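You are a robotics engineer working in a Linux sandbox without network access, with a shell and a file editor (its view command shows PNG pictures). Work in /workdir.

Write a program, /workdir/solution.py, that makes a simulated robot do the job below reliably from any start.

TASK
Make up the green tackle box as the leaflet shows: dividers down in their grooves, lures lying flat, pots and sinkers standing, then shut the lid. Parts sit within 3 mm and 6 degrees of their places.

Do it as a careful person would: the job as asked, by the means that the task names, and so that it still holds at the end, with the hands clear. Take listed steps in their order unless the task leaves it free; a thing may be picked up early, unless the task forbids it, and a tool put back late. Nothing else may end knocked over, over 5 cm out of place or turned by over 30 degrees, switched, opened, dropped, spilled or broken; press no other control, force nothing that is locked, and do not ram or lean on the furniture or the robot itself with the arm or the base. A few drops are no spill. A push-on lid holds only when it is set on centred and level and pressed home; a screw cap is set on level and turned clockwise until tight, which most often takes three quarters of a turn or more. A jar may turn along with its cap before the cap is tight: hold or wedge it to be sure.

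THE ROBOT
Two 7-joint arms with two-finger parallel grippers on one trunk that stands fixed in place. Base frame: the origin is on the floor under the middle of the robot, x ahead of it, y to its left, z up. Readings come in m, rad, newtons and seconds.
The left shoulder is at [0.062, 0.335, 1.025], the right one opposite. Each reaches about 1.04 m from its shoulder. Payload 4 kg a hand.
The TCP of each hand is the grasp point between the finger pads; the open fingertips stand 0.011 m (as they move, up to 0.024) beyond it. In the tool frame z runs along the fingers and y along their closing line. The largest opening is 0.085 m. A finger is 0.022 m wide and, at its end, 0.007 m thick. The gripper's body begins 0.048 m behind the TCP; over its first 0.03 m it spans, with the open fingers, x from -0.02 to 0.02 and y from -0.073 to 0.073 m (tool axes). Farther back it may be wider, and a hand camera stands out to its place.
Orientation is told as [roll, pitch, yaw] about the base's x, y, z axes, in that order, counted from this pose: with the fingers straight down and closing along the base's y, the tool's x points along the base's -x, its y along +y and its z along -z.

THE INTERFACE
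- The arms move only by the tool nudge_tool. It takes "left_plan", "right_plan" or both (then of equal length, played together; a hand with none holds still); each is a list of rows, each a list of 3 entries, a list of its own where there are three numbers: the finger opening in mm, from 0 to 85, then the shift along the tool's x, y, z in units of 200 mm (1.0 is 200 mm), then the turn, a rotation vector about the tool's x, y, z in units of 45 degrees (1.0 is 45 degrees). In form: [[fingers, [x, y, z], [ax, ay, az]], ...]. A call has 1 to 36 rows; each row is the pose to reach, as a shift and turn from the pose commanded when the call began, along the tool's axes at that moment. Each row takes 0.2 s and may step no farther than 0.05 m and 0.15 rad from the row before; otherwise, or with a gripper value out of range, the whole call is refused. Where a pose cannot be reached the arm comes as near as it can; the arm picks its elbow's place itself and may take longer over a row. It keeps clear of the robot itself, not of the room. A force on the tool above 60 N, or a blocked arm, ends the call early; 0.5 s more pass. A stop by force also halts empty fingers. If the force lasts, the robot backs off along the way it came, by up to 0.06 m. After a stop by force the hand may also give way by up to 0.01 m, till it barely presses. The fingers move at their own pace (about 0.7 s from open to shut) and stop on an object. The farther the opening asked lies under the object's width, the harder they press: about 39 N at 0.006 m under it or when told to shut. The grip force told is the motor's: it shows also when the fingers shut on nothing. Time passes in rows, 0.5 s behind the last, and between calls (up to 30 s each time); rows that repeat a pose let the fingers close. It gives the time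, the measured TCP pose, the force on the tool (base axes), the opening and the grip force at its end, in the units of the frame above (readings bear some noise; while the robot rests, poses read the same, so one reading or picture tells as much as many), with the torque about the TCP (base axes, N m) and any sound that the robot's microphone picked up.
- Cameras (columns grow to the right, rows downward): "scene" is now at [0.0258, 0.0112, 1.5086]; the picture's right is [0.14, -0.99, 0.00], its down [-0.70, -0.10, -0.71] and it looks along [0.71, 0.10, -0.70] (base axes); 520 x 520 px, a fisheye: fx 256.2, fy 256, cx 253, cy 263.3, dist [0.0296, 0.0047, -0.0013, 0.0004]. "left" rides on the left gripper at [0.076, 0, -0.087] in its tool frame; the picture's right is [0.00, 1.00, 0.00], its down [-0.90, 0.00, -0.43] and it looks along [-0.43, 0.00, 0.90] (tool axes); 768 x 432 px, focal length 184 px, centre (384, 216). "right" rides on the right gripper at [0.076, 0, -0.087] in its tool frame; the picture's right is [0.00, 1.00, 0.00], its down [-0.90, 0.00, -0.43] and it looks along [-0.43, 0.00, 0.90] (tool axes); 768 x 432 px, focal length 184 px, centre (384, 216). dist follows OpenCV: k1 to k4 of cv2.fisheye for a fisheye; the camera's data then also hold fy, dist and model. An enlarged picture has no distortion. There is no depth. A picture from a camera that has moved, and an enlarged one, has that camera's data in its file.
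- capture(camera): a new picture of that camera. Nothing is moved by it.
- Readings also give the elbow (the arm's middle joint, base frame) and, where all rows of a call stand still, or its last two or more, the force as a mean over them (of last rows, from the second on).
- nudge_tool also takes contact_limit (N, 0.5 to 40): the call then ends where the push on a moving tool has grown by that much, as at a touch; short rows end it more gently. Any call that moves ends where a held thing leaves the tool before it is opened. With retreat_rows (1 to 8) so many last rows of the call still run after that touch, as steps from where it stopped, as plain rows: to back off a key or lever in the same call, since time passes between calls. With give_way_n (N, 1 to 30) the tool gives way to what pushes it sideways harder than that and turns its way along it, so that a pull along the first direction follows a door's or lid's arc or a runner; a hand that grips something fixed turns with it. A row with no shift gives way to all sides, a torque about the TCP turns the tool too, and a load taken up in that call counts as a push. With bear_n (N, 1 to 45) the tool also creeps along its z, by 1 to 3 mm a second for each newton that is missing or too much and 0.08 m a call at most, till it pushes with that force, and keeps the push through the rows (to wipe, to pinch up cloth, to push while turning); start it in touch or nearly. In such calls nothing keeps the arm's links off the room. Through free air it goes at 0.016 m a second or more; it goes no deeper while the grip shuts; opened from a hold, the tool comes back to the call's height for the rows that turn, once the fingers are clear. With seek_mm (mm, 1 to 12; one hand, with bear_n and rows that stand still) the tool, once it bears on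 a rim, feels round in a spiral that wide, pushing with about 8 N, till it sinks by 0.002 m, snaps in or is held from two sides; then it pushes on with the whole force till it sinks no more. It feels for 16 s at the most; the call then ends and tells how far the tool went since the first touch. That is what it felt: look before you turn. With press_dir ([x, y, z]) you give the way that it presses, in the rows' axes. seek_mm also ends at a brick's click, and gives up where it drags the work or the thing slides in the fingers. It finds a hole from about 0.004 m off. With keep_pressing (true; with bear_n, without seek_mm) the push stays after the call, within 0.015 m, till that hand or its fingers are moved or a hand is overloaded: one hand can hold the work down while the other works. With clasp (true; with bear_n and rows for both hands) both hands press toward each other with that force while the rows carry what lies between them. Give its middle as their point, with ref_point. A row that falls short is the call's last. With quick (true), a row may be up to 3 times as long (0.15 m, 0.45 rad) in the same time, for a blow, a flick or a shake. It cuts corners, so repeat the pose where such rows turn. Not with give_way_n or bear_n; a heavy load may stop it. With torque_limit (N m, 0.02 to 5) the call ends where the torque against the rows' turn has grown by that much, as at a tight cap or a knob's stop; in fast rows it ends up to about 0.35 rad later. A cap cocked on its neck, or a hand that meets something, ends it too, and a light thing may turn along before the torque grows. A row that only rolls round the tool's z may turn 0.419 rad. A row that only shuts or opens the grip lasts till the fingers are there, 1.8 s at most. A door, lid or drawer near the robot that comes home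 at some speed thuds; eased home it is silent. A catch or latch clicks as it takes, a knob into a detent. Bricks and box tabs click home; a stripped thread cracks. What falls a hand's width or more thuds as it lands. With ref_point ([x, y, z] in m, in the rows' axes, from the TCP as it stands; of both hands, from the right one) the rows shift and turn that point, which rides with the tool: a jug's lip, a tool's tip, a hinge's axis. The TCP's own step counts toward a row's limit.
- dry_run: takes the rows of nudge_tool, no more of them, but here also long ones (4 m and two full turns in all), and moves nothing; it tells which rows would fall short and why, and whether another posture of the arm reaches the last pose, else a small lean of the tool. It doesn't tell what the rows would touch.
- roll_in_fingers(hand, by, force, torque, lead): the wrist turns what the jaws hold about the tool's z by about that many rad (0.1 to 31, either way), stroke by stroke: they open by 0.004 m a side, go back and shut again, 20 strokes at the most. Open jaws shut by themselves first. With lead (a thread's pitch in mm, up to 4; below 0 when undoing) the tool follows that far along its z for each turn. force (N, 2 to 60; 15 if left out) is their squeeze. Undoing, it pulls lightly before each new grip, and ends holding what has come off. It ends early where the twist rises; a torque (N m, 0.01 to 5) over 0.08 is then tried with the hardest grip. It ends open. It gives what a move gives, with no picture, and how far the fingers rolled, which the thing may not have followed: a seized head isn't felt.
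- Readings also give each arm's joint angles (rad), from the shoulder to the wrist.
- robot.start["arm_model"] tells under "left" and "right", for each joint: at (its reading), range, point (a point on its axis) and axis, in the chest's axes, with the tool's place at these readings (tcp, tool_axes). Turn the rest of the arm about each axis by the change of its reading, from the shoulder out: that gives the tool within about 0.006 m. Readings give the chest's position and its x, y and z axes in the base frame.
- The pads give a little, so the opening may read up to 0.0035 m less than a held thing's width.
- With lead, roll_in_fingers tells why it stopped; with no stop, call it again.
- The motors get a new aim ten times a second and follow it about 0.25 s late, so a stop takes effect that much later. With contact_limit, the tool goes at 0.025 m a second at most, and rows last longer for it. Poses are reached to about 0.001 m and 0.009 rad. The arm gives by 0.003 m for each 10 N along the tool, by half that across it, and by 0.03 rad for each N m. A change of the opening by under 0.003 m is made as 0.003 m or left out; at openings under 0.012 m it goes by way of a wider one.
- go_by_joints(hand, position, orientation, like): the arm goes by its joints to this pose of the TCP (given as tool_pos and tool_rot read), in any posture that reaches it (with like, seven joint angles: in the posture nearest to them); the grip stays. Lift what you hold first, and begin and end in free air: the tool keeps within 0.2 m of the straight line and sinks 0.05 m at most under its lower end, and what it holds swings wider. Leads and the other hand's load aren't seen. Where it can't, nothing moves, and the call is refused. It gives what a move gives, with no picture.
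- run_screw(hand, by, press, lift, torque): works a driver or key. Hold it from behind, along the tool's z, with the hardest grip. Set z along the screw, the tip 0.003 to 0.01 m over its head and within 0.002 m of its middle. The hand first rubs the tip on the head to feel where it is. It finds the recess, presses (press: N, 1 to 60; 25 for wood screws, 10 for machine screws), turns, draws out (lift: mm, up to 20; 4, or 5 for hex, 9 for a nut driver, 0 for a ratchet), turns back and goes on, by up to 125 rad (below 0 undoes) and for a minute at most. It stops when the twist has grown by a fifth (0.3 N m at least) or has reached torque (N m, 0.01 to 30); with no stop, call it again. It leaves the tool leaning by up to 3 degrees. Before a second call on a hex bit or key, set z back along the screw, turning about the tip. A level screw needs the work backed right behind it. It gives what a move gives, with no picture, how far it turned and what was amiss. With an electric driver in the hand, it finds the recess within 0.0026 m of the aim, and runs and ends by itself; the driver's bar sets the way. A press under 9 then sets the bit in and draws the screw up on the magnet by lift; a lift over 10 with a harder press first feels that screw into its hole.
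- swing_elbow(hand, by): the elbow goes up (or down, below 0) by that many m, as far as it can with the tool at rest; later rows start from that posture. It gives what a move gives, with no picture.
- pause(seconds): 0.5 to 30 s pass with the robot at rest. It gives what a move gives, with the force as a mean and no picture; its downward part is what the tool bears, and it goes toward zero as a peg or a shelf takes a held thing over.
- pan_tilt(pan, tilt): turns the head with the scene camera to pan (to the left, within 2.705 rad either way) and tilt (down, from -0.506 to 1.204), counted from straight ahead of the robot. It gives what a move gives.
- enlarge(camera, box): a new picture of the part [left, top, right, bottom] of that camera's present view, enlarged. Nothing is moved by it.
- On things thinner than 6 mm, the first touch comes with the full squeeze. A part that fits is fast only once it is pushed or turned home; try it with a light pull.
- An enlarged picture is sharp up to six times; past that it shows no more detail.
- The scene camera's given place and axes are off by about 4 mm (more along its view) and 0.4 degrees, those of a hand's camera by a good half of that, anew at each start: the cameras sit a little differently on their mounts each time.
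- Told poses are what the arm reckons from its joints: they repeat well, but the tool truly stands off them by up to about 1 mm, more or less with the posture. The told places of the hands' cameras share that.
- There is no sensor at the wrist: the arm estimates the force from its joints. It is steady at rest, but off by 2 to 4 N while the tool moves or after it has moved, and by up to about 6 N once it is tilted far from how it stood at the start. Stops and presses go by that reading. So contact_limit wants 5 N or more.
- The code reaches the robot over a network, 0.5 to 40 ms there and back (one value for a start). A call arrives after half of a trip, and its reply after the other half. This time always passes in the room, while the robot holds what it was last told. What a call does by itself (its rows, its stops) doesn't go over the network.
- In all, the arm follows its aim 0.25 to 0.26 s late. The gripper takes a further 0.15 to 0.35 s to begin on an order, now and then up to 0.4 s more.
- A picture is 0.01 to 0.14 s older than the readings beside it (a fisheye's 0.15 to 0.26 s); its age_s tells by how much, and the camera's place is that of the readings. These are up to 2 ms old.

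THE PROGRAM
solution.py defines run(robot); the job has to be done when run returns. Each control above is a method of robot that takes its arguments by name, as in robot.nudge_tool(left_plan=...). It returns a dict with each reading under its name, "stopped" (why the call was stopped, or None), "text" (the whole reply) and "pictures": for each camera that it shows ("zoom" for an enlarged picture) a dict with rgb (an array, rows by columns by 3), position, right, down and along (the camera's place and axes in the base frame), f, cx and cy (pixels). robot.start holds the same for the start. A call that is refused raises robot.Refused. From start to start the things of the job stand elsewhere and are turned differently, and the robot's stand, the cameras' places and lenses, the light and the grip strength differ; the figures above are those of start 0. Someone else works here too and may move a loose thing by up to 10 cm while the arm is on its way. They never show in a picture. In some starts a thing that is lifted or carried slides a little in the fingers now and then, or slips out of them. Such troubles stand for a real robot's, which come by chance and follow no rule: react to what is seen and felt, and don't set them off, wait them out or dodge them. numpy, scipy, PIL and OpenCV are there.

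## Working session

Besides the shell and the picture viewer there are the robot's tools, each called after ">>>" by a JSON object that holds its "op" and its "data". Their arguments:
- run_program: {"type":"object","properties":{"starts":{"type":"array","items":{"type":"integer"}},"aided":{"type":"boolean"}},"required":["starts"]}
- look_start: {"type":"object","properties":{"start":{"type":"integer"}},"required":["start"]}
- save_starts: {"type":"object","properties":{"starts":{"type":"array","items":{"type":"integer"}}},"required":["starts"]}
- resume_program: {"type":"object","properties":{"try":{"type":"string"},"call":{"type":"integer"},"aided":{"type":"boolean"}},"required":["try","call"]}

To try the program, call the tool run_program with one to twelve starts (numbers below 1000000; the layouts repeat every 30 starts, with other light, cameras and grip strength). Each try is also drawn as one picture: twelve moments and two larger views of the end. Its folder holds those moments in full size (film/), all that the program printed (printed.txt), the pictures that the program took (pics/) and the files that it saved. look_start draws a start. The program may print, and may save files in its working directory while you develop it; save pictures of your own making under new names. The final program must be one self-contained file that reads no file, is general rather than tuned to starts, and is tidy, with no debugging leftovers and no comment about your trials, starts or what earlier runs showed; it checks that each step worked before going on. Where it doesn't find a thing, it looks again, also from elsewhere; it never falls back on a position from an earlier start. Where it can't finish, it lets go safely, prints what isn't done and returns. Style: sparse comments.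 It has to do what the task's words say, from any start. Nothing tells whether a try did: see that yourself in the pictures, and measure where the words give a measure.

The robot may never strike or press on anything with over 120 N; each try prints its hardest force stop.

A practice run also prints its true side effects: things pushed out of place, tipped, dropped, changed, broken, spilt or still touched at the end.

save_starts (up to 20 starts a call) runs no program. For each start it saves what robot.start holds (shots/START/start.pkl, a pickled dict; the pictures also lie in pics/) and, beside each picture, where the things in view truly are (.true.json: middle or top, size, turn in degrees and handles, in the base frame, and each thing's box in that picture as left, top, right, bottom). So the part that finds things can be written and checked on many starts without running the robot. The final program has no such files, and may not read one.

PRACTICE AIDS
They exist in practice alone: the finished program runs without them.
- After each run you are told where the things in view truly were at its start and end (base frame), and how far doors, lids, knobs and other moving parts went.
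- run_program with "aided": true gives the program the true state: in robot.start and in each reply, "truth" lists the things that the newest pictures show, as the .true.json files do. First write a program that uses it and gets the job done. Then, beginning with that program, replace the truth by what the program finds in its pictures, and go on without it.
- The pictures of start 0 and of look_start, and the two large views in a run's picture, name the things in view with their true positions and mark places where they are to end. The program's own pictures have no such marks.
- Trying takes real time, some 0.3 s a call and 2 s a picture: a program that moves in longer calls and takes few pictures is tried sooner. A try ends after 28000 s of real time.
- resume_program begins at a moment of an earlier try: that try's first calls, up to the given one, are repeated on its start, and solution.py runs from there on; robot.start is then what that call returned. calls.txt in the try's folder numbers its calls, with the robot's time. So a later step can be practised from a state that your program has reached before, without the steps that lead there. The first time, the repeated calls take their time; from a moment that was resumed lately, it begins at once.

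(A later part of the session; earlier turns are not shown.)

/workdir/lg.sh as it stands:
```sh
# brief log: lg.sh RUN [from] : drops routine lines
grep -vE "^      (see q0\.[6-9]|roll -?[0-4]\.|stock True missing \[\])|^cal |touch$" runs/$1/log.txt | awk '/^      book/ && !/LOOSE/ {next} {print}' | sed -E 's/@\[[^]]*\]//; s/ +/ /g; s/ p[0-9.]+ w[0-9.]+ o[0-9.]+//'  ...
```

```bash
cd /workdir; python t32.py 059_start211 380 700 | cut -c1-260; grep -v "^cal" runs/059_start211/log.txt | awk '/^\[/ && $2+0>555 {p=1} /^\[/ && $2+0>745 {p=0} p' | cut -c1-170 | grep -v "book [0-5] "
```

```text
383 ['see', 'g'] BOX [0.587, 0.087] -86.0 | minno -72,29,z12 t3 y0 | poppe 73,-28,z12 t3 y-1 | crank -11,-30,z12 t3 y0 | shot 0,30,z17 t0 y0 | swive 49,30,z17 t0 y0
407 ['see_box', 'verify'] sinke 84,30,z17 t0 y0
438 ['see_box', 'verify'] sinke 108,30,z17 t0 y-0
471 ['see_box', 'verify'] sinke -108,-32,z17 t0 y-0
493 ['scan', 'survey'] BOX [0.534, 0.086] -86.0 | minno -71,31,z12 t3 y-6 | crank -11,-30,z12 t3 y-2 | shot 0,34,z17 t0 y0 | swive 49,32,z17 t0 y0 | sinke 85,34,z17 t0 y0 | sinke 109,34,z17 t0 y-0 | sinke -109,-29,z17 t0 y-0
533 ['see_box', 'verify'] shot -1,29,z17 t0 y0
550 ['see_box', 'verify'] swive 49,30,z17 t0 y0
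[454 562s] put right p2.9 w16.3 o20.3 lean45
      see q0.78 [ 0.1 -0.2] t0
      book 14 [ 0.8 -1.8 -0. ] -0.0 q0.78 
[472 578s] fetch red bead pot@[0.691 0.076 0.753]
[472 578s] make_room  [-0.986  0.11  -0.129]
[472 578s] draw_box [-0.077  0.     0.   ]
      pinch 1.5->6.0 26N [-2.  1.  2.]
   [488 630s] stopped in row 16 (left hand): touch
      blocked in draw_box short [ 2.1 23.2 -0.8] force [ 0. -2.  1.] tip [  80.9 -111.    26.4] w 6.0
Looking again: something is in the fingers' way
[491 633s] survey
      stock True missing [] lid 125 red0.68
[498 636s] inspect
      book 6 [ 0.3 -0.2 -0. ] 0.3 q0.73 
      book 7 [ 3.3  0.7 -0. ] -0.8 q0.65 LOOSE
      book 8 [ 1.7  1.3 -0. ] 6.1 q0.73 LOOSE
      book 9 [0.5 4.  0. ] 0.0 q0.73 LOOSE
      book 10 [1.2 2.1 0. ] -0.0 q0.81 LOOSE
      book 12 [ 1.   4.5 -0. ] -0.0 q0.85 LOOSE
      book 13 [-0.1  3.7 -0. ] -0.0 q0.87 LOOSE
      book 14 [-1.5 -0.4 -0. ] -0.0 q0.82 
[507 660s] clear yellow shot pot@[0.567 0.087 0.757] box[ 0. 33. 17.]
[507 660s] shove yellow shot pot@[0.567 0.087 0.757] box[ 0. 33. 17.] left p1.9 w28 o31.5 lean40
      see q0.73 [-0.1 -2.9] t0
      see q0.62 [-0.5 -2.6] t0
      book 9 [1.3 4.5 0. ] 0.0 q0.62 LOOSE
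[517 673s] clear yellow shot pot@[0.567 0.085 0.757] box[ 1. 34. 17.]
[517 673s] shove yellow shot pot@[0.567 0.085 0.757] box[ 1. 34. 17.] left p2.9 w28 o35 lean40
      see q0.71 [ 0.3 -3.4] t0
      pinch 22.5->27.6 17N [1. 2. 4.]
      see q0.62 [-0.3 -2.1] t0
      book 9 [-0.5 -0.2 -0. ] 0.0 q0.62 
[534 687s] clear blue swivel pot@[0.569 0.038 0.757] box[49. 32. 17.]
[534 687s] shove blue swivel pot@[0.569 0.038 0.757] box[49. 32. 17.] left p1.2 w28 o31.5 lean40
      see q0.71 [0.1 1.7] t0
      pinch 22.5->27.6 18N [1. 0. 3.]
      see q0.69 [-0.2  0.2] t0
      book 10 [ 0.7  0.  -0. ] 0.0 q0.69 
[551 709s] clear sinker@[0.574 0.003 0.755] box[85. 34. 15.]
      book 12 [ 1.   4.5 -0. ] -0.0 q0.85 LOOSE
[551 709s] take sinker@[ 0.575 -0.02   0.755] box[109.  33.  15.] right p3.7 w16 o20 lean0
      see q0.78 [0.  0.1] t0
[555 740s] inspect
      locate white popper [ 73. -28.  12.] t0 q0.68 err [-2. -0.  0.] t3 4.6s
      locate green minnow [-70.  31.  12.] t0 q0.72 err [-1. -1. -0.] t3 3.5s
      locate sinker [85. 34. 15.] t0 q0.86 err [-1. -1. -2.] t0 0.5s
      locate white popper [ 73. -28.  12.] t0 q0.68 err [-2. -0.  0.] t3 4.0s
      locate green minnow [-70.  31.  12.] t0 q0.72 err [-1. -1. -0.] t3 4.2s
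      locate sinker [109.  33.  15.] t0 q0.85 err [-1. -0. -2.] t0 0.5s
      locate white popper [ 73. -28.  12.] t0 q0.68 err [-2. -0.  0.] t3 3.8s
      locate green minnow [-70.  31.  12.] t0 q0.72 err [-1. -1. -0.] t3 3.7s
      locate green minnow [-71.  32.  12.] t0 q0.60 err [ 0. -0. -0.] t3 4.5s
 like0.65 like0.63 like0.73 like0.74 like0.64 like0.55 like0.69 like0.73      locate white popper [ 73. -28.  12.] t0 q0.68 err [-2. -0.  0.] t3 4.1s
      locate white popper [ 73. -28.  12.] t0 q0.61 err [-2. -0.  0.] t3 6.0s
      book 6 [ 0.3 -0.2 -0. ] 0.3 q0.77 
      book 14 [-1.4 -0.3 -0. ] -0.0 q0.80 
      book 9 [-1.1 -0.8 -0. ] 0.0 q0.76 
      book 10 [ 2.  -0.6 -0. ] 0.0 q0.82 
      book 12 [1.  4.5 0. ] 0.0 q0.86 LOOSE
      book 13 [-0.   3.8  0. ] 0.0 q0.85 LOOSE
      book 8 [0.9 2.7 0. ] 6.3 q0.60 LOOSE
      book 7 [1.1 1.7 0. ] 0.5 q0.61 
```

```bash
cd /workdir; W=190 sh lg.sh 059_start219 | sed -n 1,75p; echo; W=150 sh lg.sh 059_start219 | tail -12
```

```text
[13 19s] survey
[22 23s] prepare
[22 23s] take divider left lean0
 pinch 0.0->2.4 26N [ 1. -0. -0.]
[34 48s] put left lean0
[52 72s] take divider left lean0
 pinch 0.0->2.4 27N [-0. -1. -0.]
[68 95s] put left lean0
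 [75 108s] stopped (left hand): the held thing left the tool
Looking again: stopped (left hand): the held thing left the tool; the commanded pose is now the measured one
[76 108s] survey
[83 112s] inspect
 locate divider [86. 25. 5.] t90 q0.80 err [-0. 0. 0.] t90 1.2s
 locate divider [86. 25. 5.] t90 q0.79 err [-1. 0. 0.] t90 2.5s
 book 2 [ -5.4 -18.2 1.2] 0.0 q0.79 LOOSE
[101 154s] clear divider box[86. 25. 5.] tilt90
[101 154s] coax divider box[86. 25. 5.] tilt90 left lean0 [0.004 0.013 0. ]
[113 190s] inspect
 locate divider [86. 26. 5.] t90 q0.82 err [-0. 0. -0.] t90 1.1s
 locate divider [86. 26. 5.] t90 q0.79 err [-0. 0. -0.] t90 2.2s
 book 2 [ -5.6 -17.7 1.2] 0.0 q0.79 LOOSE
[131 231s] clear divider box[86. 26. 5.] tilt90
[131 231s] coax divider box[86. 26. 5.] tilt90 left lean0 [0.004 0.013 0. ]
[142 279s] inspect
 locate divider [86. 26. 5.] t90 q0.81 err [-0. 0. -0.] t90 3.3s
 locate divider [86. 26. 5.] t90 q0.73 err [ 0. 1. -0.] t90 4.0s
 book 2 [ -5.7 -17.3 1.2] 0.0 q0.73 LOOSE
[160 322s] clear divider box[86. 26. 5.] tilt90
[160 322s] coax divider box[86. 26. 5.] tilt90 left lean0 [0.003 0.013 0. ]
[171 370s] inspect
 locate divider [86. 26. 5.] t90 q0.80 err [ 0. -1. -0.] t90 1.5s
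 locate divider [86. 26. 5.] t90 q0.74 err [ 1. -1. -0.] t90 4.0s
 book 2 [ -5.7 -17.1 1.2] 0.0 q0.74 LOOSE
[189 412s] clear divider box[86. 26. 5.] tilt90
[189 412s] coax divider box[86. 26. 5.] tilt90 left lean0 [0.003 0.013 0. ]
[204 463s] inspect
 locate divider [86. 26. 5.] t90 q0.81 err [ 0. -1. -0.] t90 1.4s
 locate divider [86. 26. 5.] t90 q0.80 err [ 0. -0. -0.] t90 6.7s
 book 2 [ -5.8 -17.5 1.2] 0.0 q0.80 LOOSE
[222 504s] clear divider box[86. 26. 5.] tilt90
[222 504s] coax divider box[86. 26. 5.] tilt90 left lean0 [0.003 0.013 0. ]
[233 552s] inspect
 locate divider [86. 26. 5.] t90 q0.81 err [ 0. -1. -0.] t90 3.2s
 locate divider [86. 26. 5.] t90 q0.70 err [ 0. -0. -0.] t90 2.3s
 book 2 [ -5.8 -17.2 1.2] 0.0 q0.70 LOOSE
[251 594s] clear divider box[86. 26. 5.] tilt90
[251 594s] coax divider box[86. 26. 5.] tilt90 left lean0 [0.003 0.013 0. ]
[262 642s] inspect
 locate divider [86. 26. 5.] t90 q0.81 err [ 0. -1. -0.] t90 2.7s
 locate divider [86. 26. 5.] t90 q0.80 err [ 0. -0. -0.] t90 2.2s
 book 2 [ -5.9 -17.7 1.2] 0.0 q0.80 LOOSE
[280 685s] clear divider box[86. 26. 5.] tilt90
[280 685s] coax divider box[86. 26. 5.] tilt90 left lean0 [0.004 0.013 0. ]
[291 732s] inspect
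 locate divider [86. 26. 5.] t90 q0.81 err [-1. -0. -0.] t90 1.7s
 locate divider [86. 26. 5.] t90 q0.80 err [-1. -0. -0.] t90 5.5s
 book 2 [ -5.8 -17.3 1.2] 0.0 q0.80 LOOSE
[309 774s] clear divider box[86. 26. 5.] tilt90
[309 774s] coax divider box[86. 26. 5.] tilt90 left lean0 [0.003 0.013 0. ]
[320 822s] inspect
 locate divider [86. 27. 5.] t90 q0.80 err [-0. -0. -0.] t90 2.6s
 locate divider [86. 26. 5.] t90 q0.74 err [-1. -0. -0.] t90 3.5s
 book 2 [ -5.9 -17.6 1.2] 0.0 q0.74 LOOSE
[338 865s] clear divider box[86. 26. 5.] tilt90
[338 865s] coax divider box[86. 26. 5.] tilt90 left lean0 [0.004 0.013 0. ]
[353 915s] inspect
 locate divider [86. 26. 5.] t90 q0.81 err [-1. -0. -0.] t90 2.6s
 locate divider [85. 27. 5.] t90 q0.77 err [-0. 0. -0.] t90 9.7s
 book 2 [ -6. -17. 1.2] 0.0 q0.77 LOOSE
[371 959s] clear divider box[85. 27. 5.] tilt90
[371 959s] coax divider box[85. 27. 5.] tilt90 left lean0 [0.003 0.013 0. ]
[383 1007s] inspect
 locate divider [86. 26. 5.] t90 q0.81 err [-0. -0. -0.] t90 1.6s
 locate divider [85. 26. 5.] t90 q0.80 err [-0. 0. -0.] t90 2.1s
 book 2 [ -6.4 -17.1 1.2] 0.0 q0.80 LOOSE

 locate divider [85. 27. 5.] t90 q0.81 err [ 0. -0. -0.] t90 1.1s
 locate divider [85. 27. 5.] t90 q0.79 err [ 0. 0. -0.] t90 1.5s
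 book 2 [ -6.9 -16.7 1.2] 0.0 q0.79 LOOSE
[820 2316s] clear divider box[85. 27. 5.] tilt90
[820 2316s] coax divider box[85. 27. 5.] tilt90 left lean0 [0.003 0.012 0. ]
[831 2362s] inspect
 locate divider [85. 27. 5.] t90 q0.81 err [ 0. 0. -0.] t90 1.1s
 locate divider [84. 27. 5.] t90 q0.78 err [-0. 1. -0.] t90 3.6s
 book 2 [ -7. -16.7 1.2] 0.0 q0.78 LOOSE
Stopped: dev time limit. Not done: divider, divider, divider, divider, divider, orange crank, white popper, green minnow, yellow shot pot, blue swivel
[849 2403s] withdraw
END divid -311,-137,z21,t0 | divid -278,-131,z21,t0 | divid -244,-125,z21,t0 | divid -211,-119,z21,t0 | divid -11,-3,z5,t90 | divid 1,-0,z19,t0 | minn
```

```bash
cd /workdir; W=170 sh lg.sh 059_start220 | awk '/SWING|left the tool/{c++} c>=3' | grep -v "^ pinch\|\] put \|^ book" | sed -n 1,70p
```

```text
 [1084 1275s] stopped (right hand): the held thing left the tool
Looking again: stopped (right hand): the held thing left the tool; the commanded pose is now the measured one
[1085 1276s] survey
[1092 1279s] confirm sinker
 locate sinker -
[1102 1303s] survey
[1109 1309s] search [ 0.339 -0.113 0.75 ]
 locate sinker [ 206. -121. 12.] t64 q0.49 err [-6. 1. 5.] t101 6.4s
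[1117 1331s] confirm sinker tilt101
 locate sinker -
[1126 1353s] survey
[1133 1358s] confirm sinker
 locate sinker -
[1144 1384s] survey
[1151 1389s] confirm sinker box[-127. -3. 8.] tilt101
 locate sinker -
[1160 1412s] survey
[1167 1421s] confirm sinker tilt101
 locate sinker -
[1180 1446s] survey
[1188 1455s] confirm sinker tilt101
[1189 1455s] survey
 stock True missing ['sinker'] lid 125 
[1196 1458s] inspect
 locate sinker [62. 11. 13.] t116 q0.59 err [-27. 3. -3.] t0 4.6s
 locate sinker -
 locate sinker [62. 11. 13.] t116 q0.59 err [-27. 3. -3.] t0 4.3s
[1214 1503s] search [0.514 0.25 0.75 ]
 locate sinker -
[1225 1530s] search [0.606 0.144 0.75 ]
 locate sinker -
[1233 1552s] search [0.346 0.5 0.75 ]
 locate sinker -
[1242 1577s] search [0.346 0.3 0.75 ]
 locate sinker -
[1250 1597s] search [0.346 0.1 0.75 ]
 locate sinker [ 4. -54. 16.] t54 q0.56 err [-115. 4. -1.] t0 5.6s
 locate sinker -
 locate sinker [ 4. -54. 16.] t54 q0.56 err [-115. 4. -1.] t0 10.4s
[1268 1645s] search [ 0.346 -0.1 0.75 ]
 locate sinker [ 206. -124. 11.] t63 q0.46 err [-7. -1. 4.] t101 3.7s
 locate sinker -
 locate sinker [ 206. -124. 11.] t63 q0.46 err [-7. -1. 4.] t101 4.0s
[1286 1699s] search [ 0.346 -0.3 0.75 ]
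 locate sinker -
[1294 1724s] search [ 0.346 -0.5 0.75 ]
 locate sinker [ 511. -354. 15.] t73 q0.46 err [ 19. -383. 8.] t101 4.6s
 locate sinker -
 locate sinker [ 511. -354. 15.] t73 q0.46 err [ 19. -383. 8.] t101 5.6s
[1311 1768s] search [0.536 0.5 0.75 ]
 locate sinker -
[1322 1800s] search [0.536 0.3 0.75 ]
 locate sinker -
[1330 1822s] search [0.536 0.1 0.75 ]
 locate sinker -
[1340 1848s] search [ 0.536 -0.1 0.75 ]
 locate sinker [ 207. -116. 7.] t101 q0.55 err [-0. 3. 0.] t101 4.3s
[1350 1873s] search [ 0.536 -0.3 0.75 ]
 locate sinker [ 210. -121. 7.] t101 q0.55 err [-2. -2. 0.] t101 4.8s
[1358 1895s] search [ 0.536 -0.5 0.75 ]
 locate sinker [ 512. -352. 7.] t101 q0.47 err [ 21. -382. 0.] t101 4.4s
 locate sinker -
 locate sinker [ 512. -352. 7.] t101 q0.47 err [ 21. -382. 0.] t101 4.3s
[1375 1940s] search [0.726 0.5 0.75 ]
 locate sinker -
[1384 1973s] search [0.726 0.3 0.75 ]
 locate sinker -
[1394 1998s] search [0.726 0.1 0.75 ]
 locate sinker -
[1404 2026s] search [ 0.726 -0.1 0.75 ]
```

```bash
cd /workdir; grep -v "^cal" runs/059_start216/log.txt | awk '/take white popper/{p=1} /take green minnow/{p=0} p' | grep -v "touch$\|book [0-5] " | sed -E 's/@\[[^]]*\]//; s/ +/ /g' | cut -c1-200 | head -70; echo; grep -v "^cal" runs/059_start215/log.txt | grep "book 1[234]" ; python t32.py 059_start215 380 900 | cut -c1-200
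```

```text
[435 652s] take white popper left p-0.5 w22 o39 lean0
 see q0.92 [-0.8 -0.6] t3
 see q0.91 [-1.1 -0.7] t3
 pinch 16.5->21.6 17N [-1. 0. 1.]
[448 671s] put left p1.5 w22 o24 lean0
 [450 674s] stopped (left hand): the held thing left the tool
Looking again: stopped (left hand): the held thing left the tool; the commanded pose is now the measured one
[451 675s] survey
 stock True missing [] lid 125 sin0.64 sin0.65 sin0.81 whi0.95 gre0.88 red0.88 yel0.74 blu0.88
[458 678s] search [0.454 0.222 0.75 ]
 locate white popper [ -11. -438. 9.] t0 q0.85 err [-0. -2. 0.] t172 3.0s
 locate white popper [ -11. -438. 9.] t0 q0.79 err [-0. -2. 0.] t172 5.6s
 likenan likenan likenan likenan likenan likenan likenan likenan[476 723s] take white popper left p1.3 w22 o39 lean12
 see q0.91 [-0.1 -1. ] t172
 see q0.85 [-0.3 -1.2] t172
 pinch 16.5->21.6 17N [-1. -0. 2.]
[491 753s] put left p-0.4 w22 o31 lean12
 [495 760s] stopped (left hand): the held thing left the tool
Looking again: stopped (left hand): the held thing left the tool; the commanded pose is now the measured one
[496 761s] survey
 stock True missing [] lid 125 sin0.64 sin0.65 sin0.81 whi0.93 gre0.88 red0.88 yel0.74 blu0.88
[503 763s] confirm white popper
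 locate white popper [-102. -222. 9.] t0 q0.78 err [ 0. -1. 0.] t164 5.2s
 likenan likenan likenan likenan likenan likenan likenan likenan like0.74 likenan likenan likenan[513 790s] take white popper left p-0.4 w22 o39 lean0
 see q0.87 [ 0.2 -1.1] t164
 see q0.85 [-0.2 -1.3] t164
 pinch 16.5->21.6 17N [-0. 0. 2.]
[523 807s] put left p1.6 w22 o24 lean0
 see q0.74 [0.1 0.1] t164
 roll 28.0
 book 7 [-0.2 0.4 0. ] 2.0 q0.74 LOOSE
[541 827s] flatten white popper box[ 72. -29. 12.]
 see q0.74 [ 0.7 -0. ] t164
 see q0.71 [ 1.2 -0.2] t164
 roll 28.0
 see q0.77 [-0.3 -0.2] t167
 roll -1.1
 see q0.80 [-0.6 0.1] t172
 roll 3.9
 see q0.83 [ 0. -0.1] t172
 book 7 [ 1.1 3.9 -0. ] 1.1 q0.83 LOOSE
[559 850s] clear white popper box[ 73. -26. 12.]
[559 850s] shove white popper box[ 73. -26. 12.] right p3.5 w10.239505958441722 o13.739505958441722 lean0
 see q0.77 [ 0. -0.1] t172
 pinch 4.7->10.8 20N [-0. -0. 0.]
 see q0.88 [-0.1 -0.1] t172
 roll 4.6
 book 7 [-1.1 -0.3 0. ] 1.5 q0.88 

      book 12 [-0.4 -2.2 -0. ] 0.0 q0.71 LOOSE
      book 12 [-0.4 -2.2 -0. ] 0.0 q0.71 
      book 13 [-0.8 -1.  -0. ] 0.0 q0.75 
      book 14 [ 0.9 -0.3 -0. ] -0.0 q0.71 
      book 12 [-0.1 -2.  -0. ] 0.0 q0.83 
      book 13 [-0.7 -1.3 -0. ] 0.0 q0.87 
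      book 14 [ 0.5  0.  -0. ] -0.0 q0.86 
      book 12 [-0.2 -2.1 -0. ] 0.0 q0.82 
      book 13 [-0.6 -1.3 -0. ] 0.0 q0.86 
      book 14 [ 0.5  0.  -0. ] -0.0 q0.86 
388 ['see_box', 'put'] BOX [0.507, 0.006] -7.0 | minno -72,25,z11 t25 y1 | poppe 73,-29,z12 t3 y0 | crank -11,-31,z12 t3 y0 | shot -1,29,z17 t0 y0
400 ['see_box', 'verify'] swive 48,29,z17 t0 y-0
428 ['see_box', 'verify'] bead -72,-30,z17 t0 y-0
465 ['see_box', 'verify'] sinke 83,27,z17 t0 y0
501 ['see_box', 'verify'] sinke 107,28,z17 t0 y0
533 ['see_box', 'verify'] sinke -108,-30,z17 t0 y-0
557 ['see', 'g'] minno -72,28,z12 t6 y0
562 ['see', 'g'] minno -72,25,z11 t25 y0
571 ['see', 'g'] minno -72,29,z12 t3 y-1
578 ['see', 'g'] minno -72,25,z11 t25 y-1
583 ['see', 'g'] minno -72,23,z13 t44 y0
585 ['see', 'g'] minno -72,25,z11 t25 y-1
587 ['see', 'g'] minno -72,28,z12 t3 y-2
590 ['see', 'g'] minno -72,25,z11 t25 y-2
595 ['see', 'g'] minno -72,28,z12 t2 y-3
602 ['see', 'g'] minno -72,25,z11 t25 y-2
607 ['see', 'g'] minno -72,28,z12 t1 y-4
610 ['see', 'g'] minno -72,25,z11 t25 y-3
617 ['see', 'g'] minno -72,22,z13 t44 y-3
619 ['see', 'g'] minno -73,24,z11 t26 y-4
621 ['see', 'g'] minno -73,27,z12 t7 y-4
624 ['see', 'g'] minno -73,24,z11 t25 y-4
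644 ['see_box', 'verify'] minno -72,28,z11 t25 y1
656 ['see', 'g'] minno -73,30,z12 t8 y-1
666 ['see', 'g'] minno -72,32,z12 t1 y-1
691 ['see_box', 'verify'] minno -72,28,z12 t3 y0
```

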